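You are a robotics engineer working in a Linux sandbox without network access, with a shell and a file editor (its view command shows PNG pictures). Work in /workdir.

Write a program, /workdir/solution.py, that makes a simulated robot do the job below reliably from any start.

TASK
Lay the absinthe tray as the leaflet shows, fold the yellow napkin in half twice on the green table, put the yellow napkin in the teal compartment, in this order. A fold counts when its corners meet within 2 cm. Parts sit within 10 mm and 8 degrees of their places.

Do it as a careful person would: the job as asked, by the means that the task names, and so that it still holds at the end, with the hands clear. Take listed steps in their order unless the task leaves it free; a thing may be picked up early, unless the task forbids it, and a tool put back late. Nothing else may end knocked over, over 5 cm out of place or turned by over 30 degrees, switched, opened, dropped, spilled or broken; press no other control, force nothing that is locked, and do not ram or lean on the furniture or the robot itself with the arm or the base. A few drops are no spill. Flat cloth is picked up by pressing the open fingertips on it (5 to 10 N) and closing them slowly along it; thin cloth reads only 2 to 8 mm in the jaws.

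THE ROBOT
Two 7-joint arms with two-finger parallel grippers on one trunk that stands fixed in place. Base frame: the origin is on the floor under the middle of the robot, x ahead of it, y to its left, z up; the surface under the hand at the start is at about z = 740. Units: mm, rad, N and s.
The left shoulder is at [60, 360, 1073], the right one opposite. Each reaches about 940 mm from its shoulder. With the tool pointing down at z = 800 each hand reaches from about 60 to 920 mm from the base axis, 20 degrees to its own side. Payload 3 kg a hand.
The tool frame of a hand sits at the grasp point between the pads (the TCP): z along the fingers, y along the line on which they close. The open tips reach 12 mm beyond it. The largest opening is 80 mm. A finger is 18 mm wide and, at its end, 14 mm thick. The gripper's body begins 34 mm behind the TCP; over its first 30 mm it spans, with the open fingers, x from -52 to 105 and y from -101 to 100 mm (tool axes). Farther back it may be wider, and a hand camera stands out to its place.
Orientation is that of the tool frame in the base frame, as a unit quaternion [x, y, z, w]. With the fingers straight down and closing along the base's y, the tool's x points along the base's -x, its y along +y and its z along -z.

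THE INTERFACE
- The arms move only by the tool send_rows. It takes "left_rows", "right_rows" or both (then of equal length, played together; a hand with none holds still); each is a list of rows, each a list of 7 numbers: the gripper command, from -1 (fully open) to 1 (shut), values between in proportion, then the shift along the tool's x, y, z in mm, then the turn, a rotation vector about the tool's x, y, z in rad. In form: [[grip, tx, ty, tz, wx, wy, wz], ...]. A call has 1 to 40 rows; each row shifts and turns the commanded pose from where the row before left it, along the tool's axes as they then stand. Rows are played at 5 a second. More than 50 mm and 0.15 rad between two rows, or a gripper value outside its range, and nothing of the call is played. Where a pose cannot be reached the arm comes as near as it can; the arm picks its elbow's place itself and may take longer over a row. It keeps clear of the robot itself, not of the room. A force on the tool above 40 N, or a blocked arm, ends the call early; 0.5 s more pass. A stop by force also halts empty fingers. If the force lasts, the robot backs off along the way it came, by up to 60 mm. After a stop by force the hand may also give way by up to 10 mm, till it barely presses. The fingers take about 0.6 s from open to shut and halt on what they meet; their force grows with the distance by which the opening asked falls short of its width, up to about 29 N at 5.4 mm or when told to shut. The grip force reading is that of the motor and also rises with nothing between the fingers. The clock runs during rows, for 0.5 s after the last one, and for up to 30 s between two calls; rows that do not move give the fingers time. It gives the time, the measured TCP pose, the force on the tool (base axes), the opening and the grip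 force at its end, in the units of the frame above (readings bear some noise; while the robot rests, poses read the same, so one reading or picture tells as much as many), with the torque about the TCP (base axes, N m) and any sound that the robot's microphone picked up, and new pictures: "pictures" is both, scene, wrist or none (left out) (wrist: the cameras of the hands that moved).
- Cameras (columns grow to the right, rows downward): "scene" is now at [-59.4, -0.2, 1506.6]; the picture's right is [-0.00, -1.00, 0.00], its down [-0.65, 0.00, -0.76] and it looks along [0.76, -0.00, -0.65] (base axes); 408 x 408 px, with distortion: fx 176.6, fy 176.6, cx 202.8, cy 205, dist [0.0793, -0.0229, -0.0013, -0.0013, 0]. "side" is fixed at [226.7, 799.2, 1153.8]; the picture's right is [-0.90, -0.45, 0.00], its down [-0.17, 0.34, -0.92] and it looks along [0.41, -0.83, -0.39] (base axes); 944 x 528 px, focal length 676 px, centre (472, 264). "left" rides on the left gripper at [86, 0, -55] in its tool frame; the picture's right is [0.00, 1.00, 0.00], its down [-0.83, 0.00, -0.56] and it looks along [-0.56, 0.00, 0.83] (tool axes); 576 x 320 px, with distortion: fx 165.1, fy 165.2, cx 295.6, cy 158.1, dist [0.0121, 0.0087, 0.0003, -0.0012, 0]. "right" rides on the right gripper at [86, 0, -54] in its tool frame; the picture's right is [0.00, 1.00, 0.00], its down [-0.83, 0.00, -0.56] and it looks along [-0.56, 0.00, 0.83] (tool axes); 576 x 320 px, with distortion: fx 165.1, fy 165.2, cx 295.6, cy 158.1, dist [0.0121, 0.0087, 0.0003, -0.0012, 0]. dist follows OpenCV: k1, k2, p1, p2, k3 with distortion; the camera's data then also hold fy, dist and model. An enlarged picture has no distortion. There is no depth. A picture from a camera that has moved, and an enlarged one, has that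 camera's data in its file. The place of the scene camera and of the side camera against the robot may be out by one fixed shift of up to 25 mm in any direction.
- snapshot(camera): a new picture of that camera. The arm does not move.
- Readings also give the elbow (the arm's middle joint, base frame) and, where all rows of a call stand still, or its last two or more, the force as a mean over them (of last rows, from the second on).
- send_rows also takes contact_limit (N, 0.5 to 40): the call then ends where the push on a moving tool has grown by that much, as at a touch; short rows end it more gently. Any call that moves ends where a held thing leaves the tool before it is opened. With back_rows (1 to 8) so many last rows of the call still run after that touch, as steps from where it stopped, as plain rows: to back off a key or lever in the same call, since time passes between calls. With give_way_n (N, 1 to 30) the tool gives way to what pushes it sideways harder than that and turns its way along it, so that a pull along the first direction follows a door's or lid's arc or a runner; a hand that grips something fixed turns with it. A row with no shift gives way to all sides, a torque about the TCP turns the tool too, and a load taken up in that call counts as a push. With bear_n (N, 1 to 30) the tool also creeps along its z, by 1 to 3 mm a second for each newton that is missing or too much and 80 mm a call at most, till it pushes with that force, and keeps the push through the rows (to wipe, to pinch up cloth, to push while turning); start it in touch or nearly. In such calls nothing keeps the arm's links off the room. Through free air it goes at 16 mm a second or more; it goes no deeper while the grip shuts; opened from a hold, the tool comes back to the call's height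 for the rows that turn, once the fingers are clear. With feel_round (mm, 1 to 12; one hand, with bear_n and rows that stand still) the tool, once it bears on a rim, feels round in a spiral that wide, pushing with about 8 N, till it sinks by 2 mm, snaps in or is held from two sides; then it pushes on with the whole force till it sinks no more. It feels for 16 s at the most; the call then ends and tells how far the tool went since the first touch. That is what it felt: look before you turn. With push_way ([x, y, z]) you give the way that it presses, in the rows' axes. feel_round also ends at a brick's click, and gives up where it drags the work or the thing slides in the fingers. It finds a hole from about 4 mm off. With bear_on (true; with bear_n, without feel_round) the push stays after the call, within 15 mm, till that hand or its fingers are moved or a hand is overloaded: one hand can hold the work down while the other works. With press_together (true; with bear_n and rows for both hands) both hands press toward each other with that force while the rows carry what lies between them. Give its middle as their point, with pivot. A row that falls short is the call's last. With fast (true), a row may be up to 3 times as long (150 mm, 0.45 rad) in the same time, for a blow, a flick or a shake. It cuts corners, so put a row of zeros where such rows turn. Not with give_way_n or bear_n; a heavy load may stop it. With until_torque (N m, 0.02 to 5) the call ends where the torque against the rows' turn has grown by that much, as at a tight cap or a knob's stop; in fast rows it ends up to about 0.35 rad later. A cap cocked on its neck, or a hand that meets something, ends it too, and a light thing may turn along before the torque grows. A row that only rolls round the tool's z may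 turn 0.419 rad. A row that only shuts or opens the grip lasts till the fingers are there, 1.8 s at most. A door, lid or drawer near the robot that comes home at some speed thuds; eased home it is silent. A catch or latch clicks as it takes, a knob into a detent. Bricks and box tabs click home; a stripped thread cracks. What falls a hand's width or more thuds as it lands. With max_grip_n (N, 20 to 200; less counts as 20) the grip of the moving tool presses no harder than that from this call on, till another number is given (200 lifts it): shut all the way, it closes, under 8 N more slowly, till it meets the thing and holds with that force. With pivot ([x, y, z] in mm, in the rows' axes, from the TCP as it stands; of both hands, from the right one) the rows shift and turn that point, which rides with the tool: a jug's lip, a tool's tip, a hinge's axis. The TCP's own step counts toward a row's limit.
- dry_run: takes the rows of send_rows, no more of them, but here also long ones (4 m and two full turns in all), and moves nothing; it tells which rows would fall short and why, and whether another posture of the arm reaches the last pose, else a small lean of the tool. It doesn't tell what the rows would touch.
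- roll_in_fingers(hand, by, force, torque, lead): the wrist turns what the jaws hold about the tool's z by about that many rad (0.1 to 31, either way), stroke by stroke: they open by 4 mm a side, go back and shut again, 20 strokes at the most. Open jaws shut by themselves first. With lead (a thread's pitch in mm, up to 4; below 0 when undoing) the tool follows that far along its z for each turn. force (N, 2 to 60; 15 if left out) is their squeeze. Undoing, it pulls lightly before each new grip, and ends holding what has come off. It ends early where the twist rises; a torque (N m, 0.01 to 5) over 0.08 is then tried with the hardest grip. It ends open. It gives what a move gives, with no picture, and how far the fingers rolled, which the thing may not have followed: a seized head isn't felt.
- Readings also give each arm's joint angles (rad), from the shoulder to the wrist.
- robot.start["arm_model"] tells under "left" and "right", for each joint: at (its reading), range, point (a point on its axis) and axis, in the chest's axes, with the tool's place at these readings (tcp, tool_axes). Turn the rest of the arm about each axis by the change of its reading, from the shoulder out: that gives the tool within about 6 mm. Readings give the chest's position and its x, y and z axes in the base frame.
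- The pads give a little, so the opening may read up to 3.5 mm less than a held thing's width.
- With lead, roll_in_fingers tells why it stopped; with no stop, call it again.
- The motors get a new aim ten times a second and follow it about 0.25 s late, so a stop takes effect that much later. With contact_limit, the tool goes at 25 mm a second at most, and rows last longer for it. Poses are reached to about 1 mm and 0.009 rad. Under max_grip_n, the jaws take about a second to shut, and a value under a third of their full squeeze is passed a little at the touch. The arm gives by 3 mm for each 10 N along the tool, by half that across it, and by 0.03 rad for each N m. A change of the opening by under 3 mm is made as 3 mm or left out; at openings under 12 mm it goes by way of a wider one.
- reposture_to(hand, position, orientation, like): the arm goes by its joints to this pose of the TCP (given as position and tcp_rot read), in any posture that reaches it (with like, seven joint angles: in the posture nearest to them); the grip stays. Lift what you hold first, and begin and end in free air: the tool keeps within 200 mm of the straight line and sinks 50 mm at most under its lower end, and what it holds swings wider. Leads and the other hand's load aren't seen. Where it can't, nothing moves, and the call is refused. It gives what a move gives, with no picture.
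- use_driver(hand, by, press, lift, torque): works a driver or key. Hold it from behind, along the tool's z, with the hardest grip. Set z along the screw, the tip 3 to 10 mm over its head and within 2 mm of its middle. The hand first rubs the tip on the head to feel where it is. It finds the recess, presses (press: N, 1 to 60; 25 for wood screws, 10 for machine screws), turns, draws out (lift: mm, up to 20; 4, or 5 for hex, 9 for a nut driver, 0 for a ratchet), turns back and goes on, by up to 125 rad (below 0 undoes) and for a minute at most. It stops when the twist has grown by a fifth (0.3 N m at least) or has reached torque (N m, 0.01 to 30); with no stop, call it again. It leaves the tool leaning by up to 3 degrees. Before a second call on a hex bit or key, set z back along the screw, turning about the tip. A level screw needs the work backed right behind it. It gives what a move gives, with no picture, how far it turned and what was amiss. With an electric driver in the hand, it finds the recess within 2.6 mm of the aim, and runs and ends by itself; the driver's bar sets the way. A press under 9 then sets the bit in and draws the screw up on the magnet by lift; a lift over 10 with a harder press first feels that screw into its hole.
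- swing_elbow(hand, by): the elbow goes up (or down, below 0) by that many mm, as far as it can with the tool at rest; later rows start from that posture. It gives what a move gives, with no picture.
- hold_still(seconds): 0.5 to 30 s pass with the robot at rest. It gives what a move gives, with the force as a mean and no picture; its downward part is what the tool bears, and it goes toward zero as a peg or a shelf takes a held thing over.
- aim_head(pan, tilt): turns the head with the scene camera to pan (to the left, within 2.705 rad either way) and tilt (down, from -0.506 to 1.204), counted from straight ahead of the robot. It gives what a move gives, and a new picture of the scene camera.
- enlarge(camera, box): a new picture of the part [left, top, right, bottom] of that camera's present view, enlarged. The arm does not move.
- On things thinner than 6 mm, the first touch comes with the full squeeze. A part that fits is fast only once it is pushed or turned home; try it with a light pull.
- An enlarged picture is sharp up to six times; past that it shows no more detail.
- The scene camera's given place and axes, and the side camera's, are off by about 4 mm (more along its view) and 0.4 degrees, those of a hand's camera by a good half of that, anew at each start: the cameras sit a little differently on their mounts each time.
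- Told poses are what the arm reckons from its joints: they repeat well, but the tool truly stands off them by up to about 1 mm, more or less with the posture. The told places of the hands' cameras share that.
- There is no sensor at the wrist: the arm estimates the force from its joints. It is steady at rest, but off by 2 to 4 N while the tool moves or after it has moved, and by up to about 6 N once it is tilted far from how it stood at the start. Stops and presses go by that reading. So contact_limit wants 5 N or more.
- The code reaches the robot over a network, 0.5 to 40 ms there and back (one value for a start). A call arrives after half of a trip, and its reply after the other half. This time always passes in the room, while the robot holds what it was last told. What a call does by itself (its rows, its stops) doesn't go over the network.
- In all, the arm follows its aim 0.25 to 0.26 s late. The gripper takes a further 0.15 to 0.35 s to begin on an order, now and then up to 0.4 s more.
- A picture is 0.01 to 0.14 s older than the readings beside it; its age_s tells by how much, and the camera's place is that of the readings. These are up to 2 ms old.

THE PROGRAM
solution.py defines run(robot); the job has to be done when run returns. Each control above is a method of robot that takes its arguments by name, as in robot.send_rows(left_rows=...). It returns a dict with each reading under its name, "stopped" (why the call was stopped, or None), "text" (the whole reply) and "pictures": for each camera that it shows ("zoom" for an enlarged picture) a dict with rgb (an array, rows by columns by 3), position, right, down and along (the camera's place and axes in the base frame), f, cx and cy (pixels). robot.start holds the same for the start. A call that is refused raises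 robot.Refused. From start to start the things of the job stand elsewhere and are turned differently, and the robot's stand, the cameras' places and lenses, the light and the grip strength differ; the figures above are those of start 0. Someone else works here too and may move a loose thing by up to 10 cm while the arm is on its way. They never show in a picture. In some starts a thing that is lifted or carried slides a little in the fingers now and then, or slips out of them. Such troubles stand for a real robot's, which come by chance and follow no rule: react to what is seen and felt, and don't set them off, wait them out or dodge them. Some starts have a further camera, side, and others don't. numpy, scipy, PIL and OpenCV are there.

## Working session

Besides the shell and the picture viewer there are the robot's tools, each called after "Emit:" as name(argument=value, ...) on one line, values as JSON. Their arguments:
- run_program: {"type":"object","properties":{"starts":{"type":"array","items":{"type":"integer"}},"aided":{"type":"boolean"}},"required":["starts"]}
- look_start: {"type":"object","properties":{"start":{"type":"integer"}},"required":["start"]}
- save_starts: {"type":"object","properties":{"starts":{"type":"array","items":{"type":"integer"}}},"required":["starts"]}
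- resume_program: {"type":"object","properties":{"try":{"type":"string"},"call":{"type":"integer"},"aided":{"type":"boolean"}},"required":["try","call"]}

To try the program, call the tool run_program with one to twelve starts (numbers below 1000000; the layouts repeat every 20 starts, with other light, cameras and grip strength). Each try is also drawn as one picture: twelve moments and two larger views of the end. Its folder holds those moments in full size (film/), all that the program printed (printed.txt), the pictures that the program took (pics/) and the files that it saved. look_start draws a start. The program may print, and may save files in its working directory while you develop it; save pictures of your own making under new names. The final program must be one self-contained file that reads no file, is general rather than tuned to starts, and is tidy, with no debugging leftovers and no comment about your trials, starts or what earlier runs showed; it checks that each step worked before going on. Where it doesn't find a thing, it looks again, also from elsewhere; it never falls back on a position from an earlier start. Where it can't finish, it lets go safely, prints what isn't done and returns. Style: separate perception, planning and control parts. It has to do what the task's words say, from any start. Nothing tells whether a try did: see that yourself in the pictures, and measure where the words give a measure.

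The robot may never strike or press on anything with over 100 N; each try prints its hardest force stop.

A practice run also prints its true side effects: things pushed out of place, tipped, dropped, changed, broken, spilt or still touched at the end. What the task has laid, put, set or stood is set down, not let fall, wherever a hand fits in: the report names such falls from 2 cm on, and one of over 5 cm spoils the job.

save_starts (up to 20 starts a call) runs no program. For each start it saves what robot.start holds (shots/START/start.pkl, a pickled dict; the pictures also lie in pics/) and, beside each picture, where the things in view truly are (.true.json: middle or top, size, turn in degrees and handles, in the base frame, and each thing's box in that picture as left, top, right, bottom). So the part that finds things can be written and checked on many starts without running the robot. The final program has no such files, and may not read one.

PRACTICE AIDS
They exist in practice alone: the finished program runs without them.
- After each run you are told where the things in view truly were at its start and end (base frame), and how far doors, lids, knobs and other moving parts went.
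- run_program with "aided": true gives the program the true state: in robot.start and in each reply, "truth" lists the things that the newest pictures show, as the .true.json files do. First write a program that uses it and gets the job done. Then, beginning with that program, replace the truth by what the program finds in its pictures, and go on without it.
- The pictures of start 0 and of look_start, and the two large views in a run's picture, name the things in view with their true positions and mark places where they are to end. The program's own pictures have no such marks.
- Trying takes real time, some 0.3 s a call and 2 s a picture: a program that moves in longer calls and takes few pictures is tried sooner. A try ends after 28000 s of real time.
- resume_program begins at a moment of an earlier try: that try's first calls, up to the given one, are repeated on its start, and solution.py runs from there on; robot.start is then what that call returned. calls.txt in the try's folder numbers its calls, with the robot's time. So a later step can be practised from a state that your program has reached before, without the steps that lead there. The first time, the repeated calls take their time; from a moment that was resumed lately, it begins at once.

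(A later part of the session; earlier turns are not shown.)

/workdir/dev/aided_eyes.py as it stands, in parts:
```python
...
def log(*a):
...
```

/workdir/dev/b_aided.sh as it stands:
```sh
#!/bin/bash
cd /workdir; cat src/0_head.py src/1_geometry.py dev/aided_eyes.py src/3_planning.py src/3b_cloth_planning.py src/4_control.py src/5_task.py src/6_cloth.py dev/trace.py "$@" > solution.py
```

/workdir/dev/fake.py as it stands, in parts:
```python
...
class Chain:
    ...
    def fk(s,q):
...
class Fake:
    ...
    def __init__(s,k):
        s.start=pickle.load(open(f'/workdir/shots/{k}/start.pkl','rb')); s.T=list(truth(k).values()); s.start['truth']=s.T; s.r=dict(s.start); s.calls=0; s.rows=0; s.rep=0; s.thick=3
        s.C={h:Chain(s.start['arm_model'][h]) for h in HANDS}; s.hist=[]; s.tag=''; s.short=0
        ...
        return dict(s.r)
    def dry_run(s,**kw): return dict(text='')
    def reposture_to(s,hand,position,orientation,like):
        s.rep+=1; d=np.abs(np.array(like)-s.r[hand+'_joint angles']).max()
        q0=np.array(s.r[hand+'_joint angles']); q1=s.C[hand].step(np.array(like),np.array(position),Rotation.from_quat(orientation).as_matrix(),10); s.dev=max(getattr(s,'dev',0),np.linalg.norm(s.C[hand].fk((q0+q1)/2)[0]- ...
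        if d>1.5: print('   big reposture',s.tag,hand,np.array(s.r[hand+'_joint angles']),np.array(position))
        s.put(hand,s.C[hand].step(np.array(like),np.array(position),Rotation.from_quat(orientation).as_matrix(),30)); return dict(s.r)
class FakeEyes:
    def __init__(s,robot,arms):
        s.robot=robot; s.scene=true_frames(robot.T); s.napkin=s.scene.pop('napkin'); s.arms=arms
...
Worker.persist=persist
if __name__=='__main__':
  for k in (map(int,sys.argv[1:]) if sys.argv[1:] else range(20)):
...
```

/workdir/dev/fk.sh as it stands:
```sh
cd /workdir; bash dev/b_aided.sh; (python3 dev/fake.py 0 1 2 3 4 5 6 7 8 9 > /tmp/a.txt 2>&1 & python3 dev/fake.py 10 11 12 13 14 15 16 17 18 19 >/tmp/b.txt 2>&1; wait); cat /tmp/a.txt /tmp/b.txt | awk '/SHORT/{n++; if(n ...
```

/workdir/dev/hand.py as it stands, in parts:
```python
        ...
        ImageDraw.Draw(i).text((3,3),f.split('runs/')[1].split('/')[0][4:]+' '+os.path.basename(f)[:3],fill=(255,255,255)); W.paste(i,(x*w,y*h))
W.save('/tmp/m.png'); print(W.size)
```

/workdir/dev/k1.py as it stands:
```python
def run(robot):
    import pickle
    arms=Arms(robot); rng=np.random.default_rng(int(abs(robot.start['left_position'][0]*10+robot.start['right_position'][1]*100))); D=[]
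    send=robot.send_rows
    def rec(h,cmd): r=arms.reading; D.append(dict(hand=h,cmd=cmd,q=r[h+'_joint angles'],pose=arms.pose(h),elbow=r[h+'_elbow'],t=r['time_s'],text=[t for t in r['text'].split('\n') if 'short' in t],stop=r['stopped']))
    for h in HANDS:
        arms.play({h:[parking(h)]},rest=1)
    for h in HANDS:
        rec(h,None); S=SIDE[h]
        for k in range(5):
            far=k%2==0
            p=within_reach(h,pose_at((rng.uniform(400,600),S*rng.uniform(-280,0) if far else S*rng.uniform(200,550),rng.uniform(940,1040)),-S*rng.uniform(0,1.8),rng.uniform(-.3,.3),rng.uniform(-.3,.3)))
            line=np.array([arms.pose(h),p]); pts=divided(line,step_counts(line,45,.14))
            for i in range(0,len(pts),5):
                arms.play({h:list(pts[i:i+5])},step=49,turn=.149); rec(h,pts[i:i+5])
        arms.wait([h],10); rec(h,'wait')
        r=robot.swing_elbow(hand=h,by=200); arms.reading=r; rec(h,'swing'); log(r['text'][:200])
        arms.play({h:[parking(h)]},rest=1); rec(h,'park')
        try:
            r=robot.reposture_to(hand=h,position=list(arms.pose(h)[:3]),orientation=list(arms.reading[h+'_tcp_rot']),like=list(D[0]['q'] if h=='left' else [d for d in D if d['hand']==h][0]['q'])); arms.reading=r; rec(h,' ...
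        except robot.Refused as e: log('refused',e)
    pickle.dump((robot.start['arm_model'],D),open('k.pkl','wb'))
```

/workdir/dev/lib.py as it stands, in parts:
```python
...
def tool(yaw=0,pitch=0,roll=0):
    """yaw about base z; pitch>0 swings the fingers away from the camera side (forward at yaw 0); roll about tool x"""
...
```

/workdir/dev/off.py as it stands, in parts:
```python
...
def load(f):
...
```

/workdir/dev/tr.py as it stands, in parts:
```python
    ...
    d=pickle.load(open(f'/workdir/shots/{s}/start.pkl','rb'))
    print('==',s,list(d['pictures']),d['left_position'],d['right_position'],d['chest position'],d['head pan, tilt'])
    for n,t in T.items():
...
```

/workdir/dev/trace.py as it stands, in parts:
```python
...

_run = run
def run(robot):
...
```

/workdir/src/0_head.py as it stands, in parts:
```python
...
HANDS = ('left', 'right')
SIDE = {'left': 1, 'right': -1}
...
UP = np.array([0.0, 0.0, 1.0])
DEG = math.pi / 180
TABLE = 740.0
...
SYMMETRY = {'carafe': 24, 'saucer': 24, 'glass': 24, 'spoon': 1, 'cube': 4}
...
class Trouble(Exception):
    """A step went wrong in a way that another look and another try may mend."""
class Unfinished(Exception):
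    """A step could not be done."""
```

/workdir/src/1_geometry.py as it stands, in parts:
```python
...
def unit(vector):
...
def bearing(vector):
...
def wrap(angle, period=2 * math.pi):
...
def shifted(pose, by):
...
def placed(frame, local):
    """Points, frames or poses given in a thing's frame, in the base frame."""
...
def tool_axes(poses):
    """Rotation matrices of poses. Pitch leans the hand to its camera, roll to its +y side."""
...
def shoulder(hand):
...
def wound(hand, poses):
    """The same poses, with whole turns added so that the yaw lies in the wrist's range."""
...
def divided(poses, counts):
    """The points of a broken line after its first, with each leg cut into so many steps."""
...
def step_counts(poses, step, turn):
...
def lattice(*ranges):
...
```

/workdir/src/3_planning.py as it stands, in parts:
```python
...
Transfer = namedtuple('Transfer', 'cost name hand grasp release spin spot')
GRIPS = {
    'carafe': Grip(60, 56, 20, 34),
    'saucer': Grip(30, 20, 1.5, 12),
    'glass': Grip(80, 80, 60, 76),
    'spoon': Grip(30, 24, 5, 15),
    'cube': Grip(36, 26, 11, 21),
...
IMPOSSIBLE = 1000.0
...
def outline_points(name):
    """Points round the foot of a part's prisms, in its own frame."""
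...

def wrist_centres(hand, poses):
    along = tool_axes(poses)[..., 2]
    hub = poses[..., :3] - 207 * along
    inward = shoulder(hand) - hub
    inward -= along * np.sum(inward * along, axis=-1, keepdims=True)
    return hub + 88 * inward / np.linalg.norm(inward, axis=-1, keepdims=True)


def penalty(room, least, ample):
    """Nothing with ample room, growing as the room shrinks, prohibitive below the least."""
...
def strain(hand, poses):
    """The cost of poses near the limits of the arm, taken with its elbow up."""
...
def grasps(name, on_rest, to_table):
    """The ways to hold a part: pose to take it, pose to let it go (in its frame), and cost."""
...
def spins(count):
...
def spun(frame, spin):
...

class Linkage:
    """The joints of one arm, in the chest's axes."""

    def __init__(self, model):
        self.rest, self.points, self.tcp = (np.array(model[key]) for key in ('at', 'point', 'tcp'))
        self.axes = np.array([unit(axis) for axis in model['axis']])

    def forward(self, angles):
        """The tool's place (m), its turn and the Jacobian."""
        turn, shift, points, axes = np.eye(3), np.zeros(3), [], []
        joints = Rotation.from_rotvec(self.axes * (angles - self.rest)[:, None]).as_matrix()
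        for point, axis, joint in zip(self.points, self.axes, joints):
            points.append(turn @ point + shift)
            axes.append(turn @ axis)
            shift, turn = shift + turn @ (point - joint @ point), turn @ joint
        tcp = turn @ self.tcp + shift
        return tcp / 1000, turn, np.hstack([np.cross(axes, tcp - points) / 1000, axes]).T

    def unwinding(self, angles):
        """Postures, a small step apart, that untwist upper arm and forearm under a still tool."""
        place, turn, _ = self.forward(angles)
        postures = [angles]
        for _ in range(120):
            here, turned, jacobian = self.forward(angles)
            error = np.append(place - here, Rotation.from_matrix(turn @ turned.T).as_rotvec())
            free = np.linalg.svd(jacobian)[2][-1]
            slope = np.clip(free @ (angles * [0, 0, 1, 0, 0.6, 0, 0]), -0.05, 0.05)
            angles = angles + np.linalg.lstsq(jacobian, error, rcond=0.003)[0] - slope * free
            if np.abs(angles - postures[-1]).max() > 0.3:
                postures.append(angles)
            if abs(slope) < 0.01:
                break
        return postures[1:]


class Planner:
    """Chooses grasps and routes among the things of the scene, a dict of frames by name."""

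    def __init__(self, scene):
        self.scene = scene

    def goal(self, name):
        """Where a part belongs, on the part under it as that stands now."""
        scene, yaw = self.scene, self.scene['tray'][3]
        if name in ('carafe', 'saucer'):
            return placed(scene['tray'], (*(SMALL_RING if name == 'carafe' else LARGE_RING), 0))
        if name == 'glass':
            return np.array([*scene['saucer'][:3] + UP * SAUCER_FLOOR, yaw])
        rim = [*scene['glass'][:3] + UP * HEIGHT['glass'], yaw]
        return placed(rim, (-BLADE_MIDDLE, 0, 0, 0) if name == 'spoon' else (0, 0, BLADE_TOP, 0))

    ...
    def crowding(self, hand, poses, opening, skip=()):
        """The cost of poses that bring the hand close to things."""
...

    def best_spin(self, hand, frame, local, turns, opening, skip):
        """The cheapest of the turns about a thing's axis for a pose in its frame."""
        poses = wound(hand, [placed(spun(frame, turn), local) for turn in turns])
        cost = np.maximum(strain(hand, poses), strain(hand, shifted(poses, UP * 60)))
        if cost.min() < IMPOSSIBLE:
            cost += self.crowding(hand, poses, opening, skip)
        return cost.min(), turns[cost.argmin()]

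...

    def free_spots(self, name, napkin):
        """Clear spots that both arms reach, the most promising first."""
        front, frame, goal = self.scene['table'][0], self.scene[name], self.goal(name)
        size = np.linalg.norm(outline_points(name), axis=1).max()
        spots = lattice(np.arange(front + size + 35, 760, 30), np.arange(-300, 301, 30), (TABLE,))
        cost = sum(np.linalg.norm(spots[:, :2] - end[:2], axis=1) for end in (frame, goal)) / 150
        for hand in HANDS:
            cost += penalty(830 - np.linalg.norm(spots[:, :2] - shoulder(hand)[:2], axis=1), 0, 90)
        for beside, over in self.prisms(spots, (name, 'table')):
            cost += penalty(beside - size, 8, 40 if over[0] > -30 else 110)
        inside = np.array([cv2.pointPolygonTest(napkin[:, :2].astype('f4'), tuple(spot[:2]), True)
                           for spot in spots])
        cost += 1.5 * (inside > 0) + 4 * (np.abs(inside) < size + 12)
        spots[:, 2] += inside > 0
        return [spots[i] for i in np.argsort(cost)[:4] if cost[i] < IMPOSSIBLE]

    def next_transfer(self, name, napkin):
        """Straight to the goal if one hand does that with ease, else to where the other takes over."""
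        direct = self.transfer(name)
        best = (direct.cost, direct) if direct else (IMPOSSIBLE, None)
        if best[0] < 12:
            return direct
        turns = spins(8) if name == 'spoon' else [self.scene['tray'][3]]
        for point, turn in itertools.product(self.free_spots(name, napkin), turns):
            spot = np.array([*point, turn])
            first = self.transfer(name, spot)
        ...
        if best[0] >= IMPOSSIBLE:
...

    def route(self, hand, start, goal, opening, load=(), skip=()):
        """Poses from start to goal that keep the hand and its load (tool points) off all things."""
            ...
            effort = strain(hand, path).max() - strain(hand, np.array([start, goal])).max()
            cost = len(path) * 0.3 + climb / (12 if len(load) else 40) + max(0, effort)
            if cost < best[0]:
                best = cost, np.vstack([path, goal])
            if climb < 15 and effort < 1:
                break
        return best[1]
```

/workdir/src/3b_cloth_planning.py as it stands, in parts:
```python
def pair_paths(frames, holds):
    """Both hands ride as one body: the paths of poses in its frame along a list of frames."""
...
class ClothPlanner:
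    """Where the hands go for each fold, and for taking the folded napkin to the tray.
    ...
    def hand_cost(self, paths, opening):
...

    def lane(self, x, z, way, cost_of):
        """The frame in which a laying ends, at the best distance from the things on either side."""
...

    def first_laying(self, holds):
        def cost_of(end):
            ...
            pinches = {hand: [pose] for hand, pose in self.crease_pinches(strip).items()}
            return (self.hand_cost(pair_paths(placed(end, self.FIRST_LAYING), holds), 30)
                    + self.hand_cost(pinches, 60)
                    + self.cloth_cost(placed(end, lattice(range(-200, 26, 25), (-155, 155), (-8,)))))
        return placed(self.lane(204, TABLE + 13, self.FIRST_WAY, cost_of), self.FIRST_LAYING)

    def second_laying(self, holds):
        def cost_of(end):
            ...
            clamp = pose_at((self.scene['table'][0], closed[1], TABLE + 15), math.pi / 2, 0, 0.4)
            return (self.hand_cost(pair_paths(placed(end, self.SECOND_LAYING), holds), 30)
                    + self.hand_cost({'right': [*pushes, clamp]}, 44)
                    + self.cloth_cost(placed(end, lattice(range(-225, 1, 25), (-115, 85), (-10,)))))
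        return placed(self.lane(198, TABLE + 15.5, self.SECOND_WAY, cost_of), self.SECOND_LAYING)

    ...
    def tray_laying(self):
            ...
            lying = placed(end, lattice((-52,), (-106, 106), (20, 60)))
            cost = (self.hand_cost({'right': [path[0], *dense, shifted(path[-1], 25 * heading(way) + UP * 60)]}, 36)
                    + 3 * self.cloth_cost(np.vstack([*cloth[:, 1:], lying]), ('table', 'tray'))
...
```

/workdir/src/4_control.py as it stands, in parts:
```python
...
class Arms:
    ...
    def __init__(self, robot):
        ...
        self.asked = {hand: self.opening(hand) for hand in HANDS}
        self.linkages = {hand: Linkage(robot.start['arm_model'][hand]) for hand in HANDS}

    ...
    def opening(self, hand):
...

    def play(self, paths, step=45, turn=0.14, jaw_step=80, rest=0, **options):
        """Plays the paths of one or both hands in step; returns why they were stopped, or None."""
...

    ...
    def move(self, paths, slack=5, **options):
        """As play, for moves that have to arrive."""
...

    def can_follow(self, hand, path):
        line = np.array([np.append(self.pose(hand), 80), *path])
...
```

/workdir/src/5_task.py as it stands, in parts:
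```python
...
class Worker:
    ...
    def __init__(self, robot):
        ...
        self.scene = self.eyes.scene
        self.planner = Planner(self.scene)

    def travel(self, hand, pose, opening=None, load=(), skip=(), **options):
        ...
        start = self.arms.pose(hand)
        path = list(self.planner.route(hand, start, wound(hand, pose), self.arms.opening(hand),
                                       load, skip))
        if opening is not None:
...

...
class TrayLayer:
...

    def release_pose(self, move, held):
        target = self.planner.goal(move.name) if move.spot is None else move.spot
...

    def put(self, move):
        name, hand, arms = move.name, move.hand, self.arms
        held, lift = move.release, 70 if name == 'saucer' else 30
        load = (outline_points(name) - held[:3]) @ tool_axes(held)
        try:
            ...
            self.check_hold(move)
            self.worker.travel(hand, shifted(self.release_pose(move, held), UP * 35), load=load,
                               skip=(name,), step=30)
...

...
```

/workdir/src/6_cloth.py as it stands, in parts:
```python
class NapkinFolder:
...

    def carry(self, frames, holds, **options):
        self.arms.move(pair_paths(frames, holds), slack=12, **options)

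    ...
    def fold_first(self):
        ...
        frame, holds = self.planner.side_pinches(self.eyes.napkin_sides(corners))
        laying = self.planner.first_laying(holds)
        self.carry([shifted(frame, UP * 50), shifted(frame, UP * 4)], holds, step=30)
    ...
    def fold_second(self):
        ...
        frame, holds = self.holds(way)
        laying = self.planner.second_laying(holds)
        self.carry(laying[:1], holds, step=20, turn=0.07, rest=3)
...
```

```bash
cd /workdir; python3 - <<'E'
import pickle,numpy as np
for k in range(20):
    s=pickle.load(open(f'shots/{k}/start.pkl','rb'))
    if k<4 or np.abs(np.array(s['chest position'])-[0,0,1073]).max()>1: print(k,s['chest position'],s['chest axes'],s['arm_model']['left']['range'][6],s['arm_model']['right']['range'][6],s['left_position'],s['right_position'],s['head pan, tilt'])
p='src/3_planning.py'; s=open(p).read()
a=s.index('class Linkage'); b=s.index('    def goal(self')
s=s[:a]+'''class Linkage:
    """The joints of one arm, which follows a path with the least motion of them."""

    TWISTING = np.array([0, 0, 1, 0, 0.6, 0, 0])
    CAUTION = np.array([2.5, 1, 2.5, 0.2, 2.5, 1, 1])

    def __init__(self, hand, start):
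        model, chest = start['arm_model'][hand], np.array(start['chest position'])
        self.hand, self.rest = hand, np.array(model['at'])
        self.points, self.tcp = model['point'] + chest, model['tcp'] + chest
        self.axes = np.array([unit(axis) for axis in model['axis']])
        self.tool, (self.low, self.high) = np.array(model['tool_axes']).T, np.array(model['range']).T

    def forward(self, angles):
        """The tool's place and axes, and the Jacobian (in metres)."""
        turn, shift, points, axes = np.eye(3), np.zeros(3), [], []
        joints = Rotation.from_rotvec(self.axes * (angles - self.rest)[:, None]).as_matrix()
        for point, axis, joint in zip(self.points, self.axes, joints):
            points.append(turn @ point + shift)
            axes.append(turn @ axis)
            shift, turn = shift + turn @ (point - joint @ point), turn @ joint
        tcp = turn @ self.tcp + shift
        return tcp, turn @ self.tool, np.hstack([np.cross(axes, tcp - points) / 1000, axes]).T

    def stepped(self, angles, place, axes):
        """The angles one step nearer to a pose, and the way they can change under a still tool."""
        here, turned, jacobian = self.forward(angles)
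        error = np.append((place - here) / 1000, cv2.Rodrigues(axes @ turned.T)[0])
        left, gains, right = np.linalg.svd(jacobian)
        step = error @ left * gains / (gains ** 2 + 1e-4) @ right[:6]
        return angles + step / max(1, np.abs(step).max() / 0.3), right[6]

    def unwinding(self, angles, place, axes):
        """The postures on the way to the least twisted one for a pose."""
        postures = []
        for _ in range(120):
            before, (angles, free) = angles, self.stepped(angles, place, axes)
            push = np.exp(4 * (angles - self.high)) - np.exp(4 * (self.low - angles))
            angles = angles - free * np.clip(0.4 * free @ (angles * self.TWISTING + 2 * push),
                                             -0.06, 0.06)
            postures.append(angles)
            if np.abs(angles - before).max() < 0.006:
                break
        return postures

    def natural(self, pose):
        way, side = bearing(pose[:3] - shoulder(self.hand)), SIDE[self.hand]
        guess = np.array([-side * way, 0.3, 0, 2.0, 0, 0.8, side * (pose[3] - way)])
        return self.unwinding(guess, pose[:3], tool_axes(pose))[-1]

    def rehearsal(self, angles, path):
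        """The cost of coming near the ends of the joints along a path."""
        path = np.array(path)
        path, leeway = divided(path, step_counts(path, 30, 0.1)), math.inf
        for pose, axes in zip(path, tool_axes(path)):
            for _ in range(2):
                angles, _ = self.stepped(angles, pose[:3], axes)
            room = np.minimum(angles - self.low, self.high - angles) / self.CAUTION
            leeway = min(leeway, room.min())
        return penalty(max(leeway, 0.04), 0.04, 0.3) + 40 * (leeway < 0.04)


class Planner:
    """Chooses grasps and routes among the things of the scene, a dict of frames by name."""

    def __init__(self, scene, linkages):
        self.scene, self.linkages = scene, linkages

'''+s[b:]
a=s.index('    def best_spin'); b=s.index('    def free_spots')
s=s[:a]+'''    def best_spins(self, hand, frame, local, turns, opening, skip):
        """Costs and turns about a thing's axis for a pose in its frame: a few good, unlike ones."""
        poses = wound(hand, [placed(spun(frame, turn), local) for turn in turns])
        cost = np.maximum(strain(hand, poses), strain(hand, shifted(poses, UP * 60)))
        if cost.min() < IMPOSSIBLE:
            cost += self.crowding(hand, poses, opening, skip)
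        chosen = []
        while cost.min() < IMPOSSIBLE and len(chosen) < 3:
            chosen.append((cost.min(), turns[cost.argmin()]))
            cost[np.abs(wrap(turns - chosen[-1][1])) < 40 * DEG] = IMPOSSIBLE
        return chosen

    def release_pose(self, move, held):
        target = self.goal(move.name) if move.spot is None else move.spot
        return wound(move.hand, placed(spun(target, move.spin), held))

    def carrying_cost(self, move):
        linkage = self.linkages[move.hand]
        start = shifted(wound(move.hand, placed(self.scene[move.name], move.grasp)), UP * 50)
        end = self.release_pose(move, move.release)
        path = self.route(move.hand, start, shifted(end, UP * 35), linkage.natural(start), 30,
                          load_points(move.name, move.release), (move.name,))
        return linkage.rehearsal(linkage.natural(start), [*path, end, shifted(end, UP * 90)])

    def transfer(self, name, spot=None, bound=IMPOSSIBLE):
        """The best way for one hand to bring a part to its goal, or to a spot on the table."""
        frame, grip, turns = self.scene[name], GRIPS[name], spins(SYMMETRY[name])
        target = self.goal(name) if spot is None else spot
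        on_rest = name == 'spoon' and frame[2] > TABLE + 10
        ways, options, best = grasps(name, on_rest, spot is not None), [], None
        for hand, (take, leave, cost) in itertools.product(HANDS, ways):
            takes = self.best_spins(hand, frame, take, turns, grip.opening,
                                    (name, 'rest') if on_rest else (name,))
            leaves = takes and self.best_spins(hand, target, leave, turns, grip.release, (name,))
            options += [Transfer(cost + taking + leaving, name, hand, placed((0, 0, 0, turn), take),
                                 leave, spin, spot)
                        for (taking, turn), (leaving, spin) in itertools.product(takes, leaves)]
        for option in sorted(options, key=lambda option: option.cost)[:12]:
            if option.cost < bound - 0.5:
                option = option._replace(cost=option.cost + self.carrying_cost(option))
                if option.cost < bound:
                    best, bound = option, option.cost
        return best

'''+s[b:]
a=s.index('        direct = self.transfer(name)'); b=s.index('    def route(')
s=s[:a]+'''        best = self.transfer(name)
        bound = best.cost - 6 if best else IMPOSSIBLE
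        turns = spins(8) if name == 'spoon' else [self.scene['tray'][3]]
        for point, turn in itertools.product(self.free_spots(name, napkin) * (bound > 6), turns):
            spot = np.array([*point, turn])
            first = self.transfer(name, spot, bound)
            second = first and Planner({**self.scene, name: spot}, self.linkages).transfer(
                name, bound=bound - first.cost)
            if second:
                best, bound = first, first.cost + second.cost
        if best is None:
            raise Trouble(f'no way to bring the {name} to its place')
        return best

'''+s[b:]
s=s.replace("def route(self, hand, start, goal, opening, load=(), skip=()):","def route(self, hand, start, goal, angles, opening, load=(), skip=()):")
s=s.replace('''            cost = len(path) * 0.3 + climb / (12 if len(load) else 40) + max(0, effort)
            if cost < best[0]:
                best = cost, np.vstack([path, goal])
            if climb < 15 and effort < 1:
                break
''','''            cost = len(path) * 0.3 + climb / (12 if len(load) else 40) + max(0, effort)
            if cost < best[0]:
                path = np.vstack([path, goal])
                winding = self.linkages[hand].rehearsal(angles, [start, *path])
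                best = min(best, (cost + winding, path), key=lambda option: option[0])
                if climb < 15 and effort + winding < 1:
                    break
''')
s=s.replace('''def wrist_centres''','''def load_points(name, held):
    """The same points in the frame of a tool that has the given pose in the part's frame."""
    return (outline_points(name) - held[:3]) @ tool_axes(held)


def wrist_centres''')
open(p,'w').write(s)

p='src/4_control.py'; s=open(p).read()
s=s.replace("Linkage(robot.start['arm_model'][hand])","Linkage(hand, robot.start)")
a=s.index('    def unwind'); b=s.index('    def can_follow')
s=s[:a]+'''    def reposture(self, hand, pose, like):
        try:
            self.reading = self.robot.reposture_to(
                hand=hand, position=pose[:3].tolist(), like=like.tolist(),
                orientation=Rotation.from_matrix(tool_axes(pose)).as_quat().tolist())
        except self.robot.Refused:
            return False
        return True

    def unwind(self, hand, stride=0.3):
        """Long moves wind an arm toward the ends of its joints; this takes the twist out."""
        pose, reached, linkage = self.pose(hand), self.angles(hand), self.linkages[hand]
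        for posture in linkage.unwinding(reached, *linkage.forward(reached)[:2]):
            if np.abs(posture - reached).max() > stride:
                reached = posture
                if not self.reposture(hand, pose, posture):
                    break

'''+s[b:]
s=s.replace('''    def play(self''','''    def angles(self, hand):
        return np.array(self.reading[hand + '_joint angles'])

    def play(self''')
open(p,'w').write(s)

p='src/5_task.py'; s=open(p).read()
s=s.replace("Planner(self.scene)","Planner(self.scene, self.arms.linkages)")
s=s.replace('''route(hand, start, wound(hand, pose), self.arms.opening(hand),
                                       load, skip))''','''route(hand, start, wound(hand, pose), self.arms.angles(hand),
                                       self.arms.opening(hand), load, skip))''')
a=s.index('    def release_pose'); b=s.index('    def put(')
s=s[:a]+s[b:]
s=s.replace("self.release_pose","self.planner.release_pose").replace("load = (outline_points(name) - held[:3]) @ tool_axes(held)","load = load_points(name, held)")
open(p,'w').write(s)

p='src/3b_cloth_planning.py'; s=open(p).read()
a=s.index('    def lane('); b=s.index('    def first_laying')
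s=s[:a]+'''    def lane(self, x, z, way, laying, holds, postures, cost_of):
        """The frames of a laying, where it keeps best off the things on either side."""
        ends = [np.array([self.scene['table'][0] + x, y, z, way]) for y in range(-200, 201, 20)]
        options = [(cost_of(end) + abs(end[1] + 25) / 100, placed(end, laying)) for end in ends]
        bound, best = IMPOSSIBLE, None
        for cost, frames in sorted(options, key=lambda option: option[0]):
            if cost < bound:
                paths = pair_paths(frames, holds)
                cost += self.hand_cost(paths, 30) + sum(
                    self.planner.linkages[hand].rehearsal(angles, [pose, *paths[hand]])
                    for hand, (pose, angles) in postures.items())
                if cost < bound:
                    bound, best = cost, frames
        if best is None:
            raise Unfinished('there is no room to fold the napkin')
        return best

'''+s[b:]
s=s.replace("def first_laying(self, holds):","def first_laying(self, holds, postures):").replace("def second_laying(self, holds):","def second_laying(self, holds, postures):")
s=s.replace('''(self.hand_cost(pair_paths(placed(end, self.FIRST_LAYING), holds), 30)
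                    + self.hand_cost(pinches''','''(self.hand_cost(pinches''').replace('''(self.hand_cost(pair_paths(placed(end, self.SECOND_LAYING), holds), 30)
                    + self.hand_cost({''','''(self.hand_cost({''')
s=s.replace("placed(self.lane(204, TABLE + 13, self.FIRST_WAY, cost_of), self.FIRST_LAYING)","self.lane(204, TABLE + 13, self.FIRST_WAY, self.FIRST_LAYING, holds, postures, cost_of)")
s=s.replace("placed(self.lane(198, TABLE + 15.5, self.SECOND_WAY, cost_of), self.SECOND_LAYING)","self.lane(198, TABLE + 15.5, self.SECOND_WAY, self.SECOND_LAYING, holds, postures, cost_of)")
open(p,'w').write(s)
p='src/6_cloth.py'; s=open(p).read()
s=s.replace("self.planner.first_laying(holds)","self.planner.first_laying(holds, self.postures())").replace("self.planner.second_laying(holds)","self.planner.second_laying(holds, self.postures())")
s=s.replace('''    def carry(self''','''    def postures(self):
        return {hand: (self.arms.pose(hand), self.arms.angles(hand)) for hand in HANDS}

    def carry(self''')
open(p,'w').write(s)
p='dev/fake.py'; s=open(p).read()
s=s.replace("    def dry_run(s,**kw): return dict(text='')","""    def dry_run(s,**kw):
        for h in HANDS:
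            X=np.array(s.r[h+'_position']); R=Rotation.from_quat(s.r[h+'_tcp_rot']); q=np.array(s.r[h+'_joint angles'])
            for row in kw.get(h+'_rows',[]):
                for k in range(8): q=s.C[h].step(q,X+R.apply(row[1:4])*(k+1)/8,(R*Rotation.from_rotvec(np.array(row[4:])*(k+1)/8)).as_matrix(),3)
                X=X+R.apply(row[1:4]); R=R*Rotation.from_rotvec(row[4:])
                if np.linalg.norm(X-s.C[h].fk(q)[0])>2: return dict(text='fall short')
        return dict(text='')""")
open(p,'w').write(s)
E
rm /tmp/fake/log.txt; export OMP_NUM_THREADS=1; bash dev/fk.sh; grep PLAN /tmp/fake/log.txt | awk '{print $NF}' | sort -n | tail -8 | xargs;  grep clamp /tmp/fake/log.txt | awk '{print $3}' | xargs
```

```text
0 [-0.1, -0.1, 1073.1] [[1.0, -0.0002, 0.0], [0.0002, 1.0, 0.0], [0.0, 0.0, 1.0]] [-3.64774, 2.07694] [-3.64774, 2.07694] [609.3, 144.2, 1073.0] [566.6, -251.5, 1026.1] [-0.002, 0.707]
1 [0.1, 0.1, 1072.8] [[1.0, -0.0002, 0.0], [0.0002, 1.0, 0.0], [0.0, 0.0, 1.0]] [-3.64774, 2.07694] [-3.64774, 2.07694] [500.5, 161.1, 1056.7] [556.2, -362.7, 1030.9] [0.031, 0.874]
2 [-0.2, -0.1, 1072.9] [[1.0, -0.0002, 0.0], [0.0002, 1.0, 0.0], [0.0, 0.0, 1.0]] [-3.64774, 2.07694] [-3.64774, 2.07694] [515.3, 239.0, 1011.1] [485.0, -199.5, 1068.6] [0.045, 0.988]
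3 [0.1, -0.1, 1072.9] [[1.0, -0.0002, 0.0], [0.0002, 1.0, 0.0], [0.0, 0.0, 1.0]] [-3.64774, 2.07694] [-3.64774, 2.07694] [575.1, 246.4, 985.6] [610.6, -250.0, 990.3] [0.002, 0.843]
Traceback (most recent call last):
  File "/workdir/dev/fake.py", line 73, in <module>
    r=Fake(k); t=time.time(); solution._run(r); out={}
                              ~~~~~~~~~~~~~^^^
  File "/workdir/solution.py", line 1217, in run
    worker.persist(f'the {name} is not laid', lambda: layer.lay(name), 10)
    ~~~~~~~~~~~~~~^^^^^^^^^^^^^^^^^^^^^^^^^^^^^^^^^^^^^^^^^^^^^^^^^^^^^^^^
  File "/workdir/dev/fake.py", line 69, in persist
    def persist(self,what,step,tries): self.arms.robot.tag=what[4:].replace(' is not','').replace(' is folded only once','2')[:10]; _p(self,what,step,min(tries,4))
                                                                                                                                    ~~^^^^^^^^^^^^^^^^^^^^^^^^^^^^^
  File "/workdir/solution.py", line 912, in persist
    if step():
       ~~~~^^
  File "/workdir/solution.py", line 1217, in <lambda>
    worker.persist(f'the {name} is not laid', lambda: layer.lay(name), 10)
                                                      ~~~~~~~~~^^^^^^
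  File "/workdir/solution.py", line 1240, in _tlay
    r = _lay(self, name)
  File "/workdir/solution.py", line 930, in lay
    move = self.planner.next_transfer(name, self.eyes.napkin)
  File "/workdir/solution.py", line 1227, in _traced
    import time; t = time.process_time(); m = _next(self, name, napkin)
                                              ~~~~~^^^^^^^^^^^^^^^^^^^^
  File "/workdir/solution.py", line 565, in next_transfer
    for point, turn in itertools.product(self.free_spots(name, napkin) * (bound > 6), turns):
                                         ~~~~~~~~~~~~~~~~~~~~~~~~~~~~~~^~~~~~~~~~~~~
TypeError: can't multiply sequence by non-int of type 'numpy.bool'
Traceback (most recent call last):
  File "/workdir/dev/fake.py", line 73, in <module>
    r=Fake(k); t=time.time(); solution._run(r); out={}
                              ~~~~~~~~~~~~~^^^
  File "/workdir/solution.py", line 1217, in run
    worker.persist(f'the {name} is not laid', lambda: layer.lay(name), 10)
    ~~~~~~~~~~~~~~^^^^^^^^^^^^^^^^^^^^^^^^^^^^^^^^^^^^^^^^^^^^^^^^^^^^^^^^
  File "/workdir/dev/fake.py", line 69, in persist
    def persist(self,what,step,tries): self.arms.robot.tag=what[4:].replace(' is not','').replace(' is folded only once','2')[:10]; _p(self,what,step,min(tries,4))
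                                                                                                                                    ~~^^^^^^^^^^^^^^^^^^^^^^^^^^^^^
  File "/workdir/solution.py", line 912, in persist
    if step():
       ~~~~^^
  File "/workdir/solution.py", line 1217, in <lambda>
    worker.persist(f'the {name} is not laid', lambda: layer.lay(name), 10)
                                                      ~~~~~~~~~^^^^^^
  File "/workdir/solution.py", line 1240, in _tlay
    r = _lay(self, name)
  File "/workdir/solution.py", line 930, in lay
    move = self.planner.next_transfer(name, self.eyes.napkin)
  File "/workdir/solution.py", line 1227, in _traced
    import time; t = time.process_time(); m = _next(self, name, napkin)
                                              ~~~~~^^^^^^^^^^^^^^^^^^^^
  File "/workdir/solution.py", line 565, in next_transfer
    for point, turn in itertools.product(self.free_spots(name, napkin) * (bound > 6), turns):
                                         ~~~~~~~~~~~~~~~~~~~~~~~~~~~~~~^~~~~~~~~~~~~
TypeError: can't multiply sequence by non-int of type 'numpy.bool'
0.4
```

```bash
cd /workdir; python3 - <<'E'
p='src/3_planning.py'; s=open(p).read()
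s=s.replace('''        bound = best.cost - 6 if best else IMPOSSIBLE
''','''        if best and best.cost < 12:
            return best
        bound = best.cost - 6 if best else IMPOSSIBLE
''').replace("self.free_spots(name, napkin) * (bound > 6)","self.free_spots(name, napkin)")
open(p,'w').write(s)
E
cat >> dev/fk.sh <<'E'
grep PLAN /tmp/fake/log.txt | awk '{print $NF}' | sort -n | tail -8 | xargs;  grep clamp /tmp/fake/log.txt | awk '{print $3}' | xargs; grep PLAN /tmp/fake/log.txt | awk '$5>6{print $2,$5}' | xargs
E
sed -i '1s/^/rm -f \/tmp\/fake\/log.txt; export OMP_NUM_THREADS=1; /' dev/fk.sh; bash dev/fk.sh 2>&1 | tail -40
```

```text
0 calls 151 rows 1669 rep 12 dev 7  j1/3/5 max [1.28 1.08 1.48] 5s
1 calls 165 rows 1788 rep 10 dev 5 napkin2:0.38(l6) napkin_i:0.33(l1) j1/3/5 max [2.54 2.2  1.69] 7s
2 calls 125 rows 1509 rep 8 dev 7  j1/3/5 max [1.76 1.46 1.44] 5s
3 calls 139 rows 1684 rep 18 dev 6 saucer_l:0.37(r4) spoon_la:0.29(l7) j1/3/5 max [2.01 1.44 1.78] 9s
4 calls 165 rows 1809 rep 7 dev 5 cube_lai:0.37(r2) j1/3/5 max [1.08 0.63 1.77] 10s
5 calls 138 rows 1594 rep 14 dev 6  j1/3/5 max [1.36 0.81 1.47] 5s
6 calls 139 rows 1665 rep 16 dev 6  j1/3/5 max [1.37 1.33 1.5 ] 7s
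7 calls 133 rows 1534 rep 13 dev 7 saucer_l:0.38(r4) napkin2:0.36(l4) j1/3/5 max [1.44 1.29 1.65] 4s
8 calls 165 rows 1846 rep 8 dev 4  j1/3/5 max [0.99 0.64 1.83] 8s
9 calls 146 rows 1687 rep 6 dev 4  j1/3/5 max [1.23 0.58 1.75] 8s
10 calls 139 rows 1615 rep 17 dev 5 napkin_f:0.34(r4) napkin2:0.32(l6) j1/3/5 max [2.46 2.21 1.79] 5s
11 calls 165 rows 1866 rep 14 dev 6 cube_lai:0.35(r2) j1/3/5 max [1.26 0.63 1.82] 10s
   SHORT napkin2 left [ 1.68  0.45 -1.31  2.21 -2.29 -0.58  2.08] [415.32  92.68 943.5 ]
   SHORT napkin in  left [ 1.73  0.45 -1.41  2.26 -2.32 -0.58  2.08] [442.62 124.32 946.85]
Not done: the napkin is not in the compartment
12 calls 122 rows 1445 rep 18 dev 5 carafe_l:0.26(r4) saucer_l:0.31(r4) spoon_la:0.37(r2) napkin_f:0.34(r4) napkin2:0.00(l6) napkin_i:0.00(l6) j1/3/5 max [1.85 1.66 2.39] 7s
13 calls 153 rows 1741 rep 16 dev 5 saucer_l:0.36(r4) spoon_la:0.34(l7) j1/3/5 max [1.83 1.45 1.76] 9s
14 calls 138 rows 1611 rep 17 dev 5 carafe_l:0.40(r2) j1/3/5 max [1.61 1.23 1.76] 5s
15 calls 151 rows 1715 rep 7 dev 5 cube_lai:0.36(r2) j1/3/5 max [0.98 0.6  1.83] 8s
   SHORT napkin2 left [-2.03 -0.12  2.86  2.82  0.79 -0.07 -0.55] [332.82  61.9  835.5 ]
   SHORT napkin2 left [-0.39  0.4   1.36  2.31  2.35 -0.58 -2.39] [369.35  74.95 930.5 ]
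16 calls 153 rows 1821 rep 14 dev 7 napkin2:0.00(l3) napkin_i:0.29(l4) j1/3/5 max [2.03 2.86 2.53] 4s
17 calls 137 rows 1573 rep 14 dev 7  j1/3/5 max [1.43 0.85 1.24] 7s
18 calls 152 rows 1698 rep 18 dev 7 spoon_la:0.33(l4) j1/3/5 max [1.15 1.25 1.75] 7s
19 calls 145 rows 1623 rep 10 dev 5  j1/3/5 max [1.21 0.8  1.64] 4s
2.4 2.9 3.0 3.1 3.2 3.3 3.4 3.5
32 32 32 32 32 32 32 32 32 32 32 32 32 32 32 32 32 32 32
saucer 6.1 cube 17.8 spoon 9.5 spoon 6.1 carafe 9.7 cube 12.1 cube 10.1 cube 7.8 saucer 6.1 cube 7.6
```

```bash
cd /workdir; python3 - <<'E'
p='src/3b_cloth_planning.py'; s=open(p).read()
s=s.replace('''        ends = [np.array([self.scene['table'][0] + x, y, z, way]) for y in range(-200, 201, 20)]
        options = [(cost_of(end) + abs(end[1] + 25) / 100, placed(end, laying)) for end in ends]
''','''        nearest, options = self.scene['table'][0] + x, []
        for end in lattice(nearest + np.arange(0, 121, 40), range(-200, 201, 20), (z,), (way,)):
            detour = abs(end[1] + 25) / 100 + (end[0] - nearest) / 80 + max(0, 540 - end[0]) / 40
            options.append((cost_of(end) + detour, placed(end, laying)))
''')
open(p,'w').write(s)
p='dev/trace.py'; s=open(p).read()
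s=s.replace("_run = run","""_lane = ClothPlanner.lane
def _tlane(self, *a):
    import time; t = time.process_time(); r = _lane(self, *a); log('LANE F', self.scene['table'][0], r[-1][:2], 'cpu %.1f' % (time.process_time() - t)); return r
ClothPlanner.lane = _tlane
_run = run""")
open(p,'w').write(s)
E
bash dev/fk.sh 2>&1 | tail -40;  grep LANE /tmp/fake/log.txt | awk '{print $3,$4,$6}' | xargs -n 24
```

```text
0 calls 151 rows 1682 rep 10 dev 7  j1/3/5 max [1.23 0.77 1.57] 5s
1 calls 165 rows 1788 rep 10 dev 5 napkin2:0.38(l6) napkin_i:0.33(l1) j1/3/5 max [2.54 2.2  1.69] 7s
2 calls 125 rows 1509 rep 8 dev 7  j1/3/5 max [1.76 1.46 1.44] 5s
3 calls 139 rows 1684 rep 18 dev 6 saucer_l:0.37(r4) spoon_la:0.29(l7) j1/3/5 max [2.01 1.44 1.78] 8s
4 calls 165 rows 1809 rep 7 dev 5 cube_lai:0.37(r2) j1/3/5 max [1.08 0.63 1.77] 9s
5 calls 138 rows 1594 rep 14 dev 6  j1/3/5 max [1.36 0.81 1.47] 5s
6 calls 139 rows 1665 rep 16 dev 6  j1/3/5 max [1.37 1.33 1.5 ] 7s
7 calls 133 rows 1530 rep 10 dev 7 saucer_l:0.38(r4) j1/3/5 max [1.41 0.81 1.33] 4s
8 calls 165 rows 1846 rep 8 dev 4  j1/3/5 max [0.99 0.64 1.83] 8s
9 calls 146 rows 1687 rep 6 dev 4  j1/3/5 max [1.23 0.58 1.75] 8s
10 calls 139 rows 1615 rep 17 dev 5 napkin_f:0.34(r4) napkin2:0.32(l6) j1/3/5 max [2.46 2.21 1.79] 5s
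11 calls 165 rows 1866 rep 14 dev 6 cube_lai:0.35(r2) j1/3/5 max [1.26 0.63 1.82] 10s
12 calls 125 rows 1504 rep 20 dev 5 carafe_l:0.26(r4) saucer_l:0.31(r4) spoon_la:0.37(r2) napkin_f:0.34(r4) napkin2:0.35(r4) napkin_i:0.37(l1) j1/3/5 max [2.5  2.21 1.81] 5s
13 calls 153 rows 1741 rep 16 dev 5 saucer_l:0.36(r4) spoon_la:0.34(l7) j1/3/5 max [1.83 1.45 1.76] 9s
14 calls 138 rows 1611 rep 17 dev 5 carafe_l:0.40(r2) j1/3/5 max [1.61 1.23 1.76] 4s
15 calls 151 rows 1715 rep 7 dev 5 cube_lai:0.36(r2) j1/3/5 max [0.98 0.6  1.83] 8s
16 calls 124 rows 1413 rep 11 dev 7  j1/3/5 max [1.44 1.11 1.65] 4s
17 calls 137 rows 1573 rep 14 dev 7  j1/3/5 max [1.43 0.85 1.24] 7s
18 calls 152 rows 1701 rep 17 dev 7 spoon_la:0.33(l4) j1/3/5 max [1.15 0.8  1.75] 7s
19 calls 145 rows 1623 rep 10 dev 5  j1/3/5 max [1.21 0.8  1.64] 4s
2.2 2.7 2.9 2.9 3.0 3.2 3.3 3.3
32 32 32 32 32 32 32 32 32 32 32 32 32 32 32 32 32 32 32 32
saucer 6.1 cube 17.8 spoon 9.5 spoon 6.1 carafe 9.7 cube 12.1 cube 10.1 cube 7.8 saucer 6.1 cube 7.6
270.0 [474.,-100.] 0.4 370.0 [574.,0.] 0.3 270.0 [468.,40.] 0.5 370.0 [608.,100.] 0.3 320.0 [524.,-20.] 0.3 320.0 [518.,80.] 0.4 470.0 [674.,-20.] 0.2 470.0 [668.,40.] 0.2
420.0 [624.,20.] 0.3 420.0 [618.,120.] 0.2 270.0 [474.,-100.] 0.4 270.0 [508.,40.] 0.5 370.0 [574.,-20.] 0.2 370.0 [568.,60.] 0.3 370.0 [574.,-20.] 0.3 370.0 [568.,60.] 0.3
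420.0 [624.,-60.] 0.2 420.0 [618.,60.] 0.2 420.0 [624.,-60.] 0.3 420.0 [618.,60.] 0.3 420.0 [624.,0.] 0.3 420.0 [618.,100.] 0.2 470.0 [674.,-20.] 0.4 470.0 [668.,40.] 0.2
270.0 [554.,-20.] 0.3 270.0 [548.,80.] 0.3 470.0 [674.,80.] 0.3 470.0 [668.,100.] 0.2 370.0 [614.,120.] 0.4 370.0 [568.,180.] 0.3 420.0 [624.,120.] 0.3 420.0 [618.,160.] 0.2
320.0 [564.,-40.] 0.2 470.0 [674.,-20.] 0.3 320.0 [558.,60.] 0.4 470.0 [668.,40.] 0.2 420.0 [624.,-20.] 0.3 420.0 [618.,80.] 0.2 370.0 [574.,-20.] 0.3 370.0 [568.,60.] 0.2
```

```bash
cd /workdir; cat > dev/pk.py <<'E'
import pickle,glob,cv2,numpy as np
def load(f):
    d=pickle.load(open(f,'rb')); d['pic']['rgb']=cv2.imdecode(d['pic']['rgb'],1); d['file']=f; return d
def sheet(ims,cols=3,w=None,out='/tmp/m.png',labels=None):
    ims=[np.ascontiguousarray(i if i.ndim==3 else np.dstack([i]*3)).astype('u1') for i in ims]
    if w: ims=[cv2.resize(i,(w,int(i.shape[0]*w/i.shape[1])),interpolation=cv2.INTER_AREA if w<i.shape[1] else cv2.INTER_CUBIC) for i in ims]
    H=max(i.shape[0] for i in ims); W=max(i.shape[1] for i in ims); rows=-(-len(ims)//cols); S=np.zeros((H*rows,W*cols,3),'u1')
    for k,i in enumerate(ims):
        if labels: i=i.copy(); cv2.putText(i,str(labels[k]),(3,13),0,.42,(255,0,255),1)
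        S[k//cols*H:k//cols*H+i.shape[0],k%cols*W:k%cols*W+i.shape[1]]=i
    cv2.imwrite(out,S[...,::-1])
if __name__=='__main__':
    import sys
    fs=[f for p in sys.argv[3:] for f in sorted(glob.glob(p))]
    sheet([load(f)['pic']['rgb'] for f in fs],int(sys.argv[1]),int(sys.argv[2]),labels=[f.split('start')[-1].replace('/v/',' ')[:-4] for f in fs])
E
python3 dev/pk.py 3 480 'runs/059_*/v/*_end.pkl'; cp /tmp/m.png /tmp/m1.png; python3 dev/pk.py 6 260 'runs/059_*/v/*_hangX.pkl'
```

```text
(no output)
```

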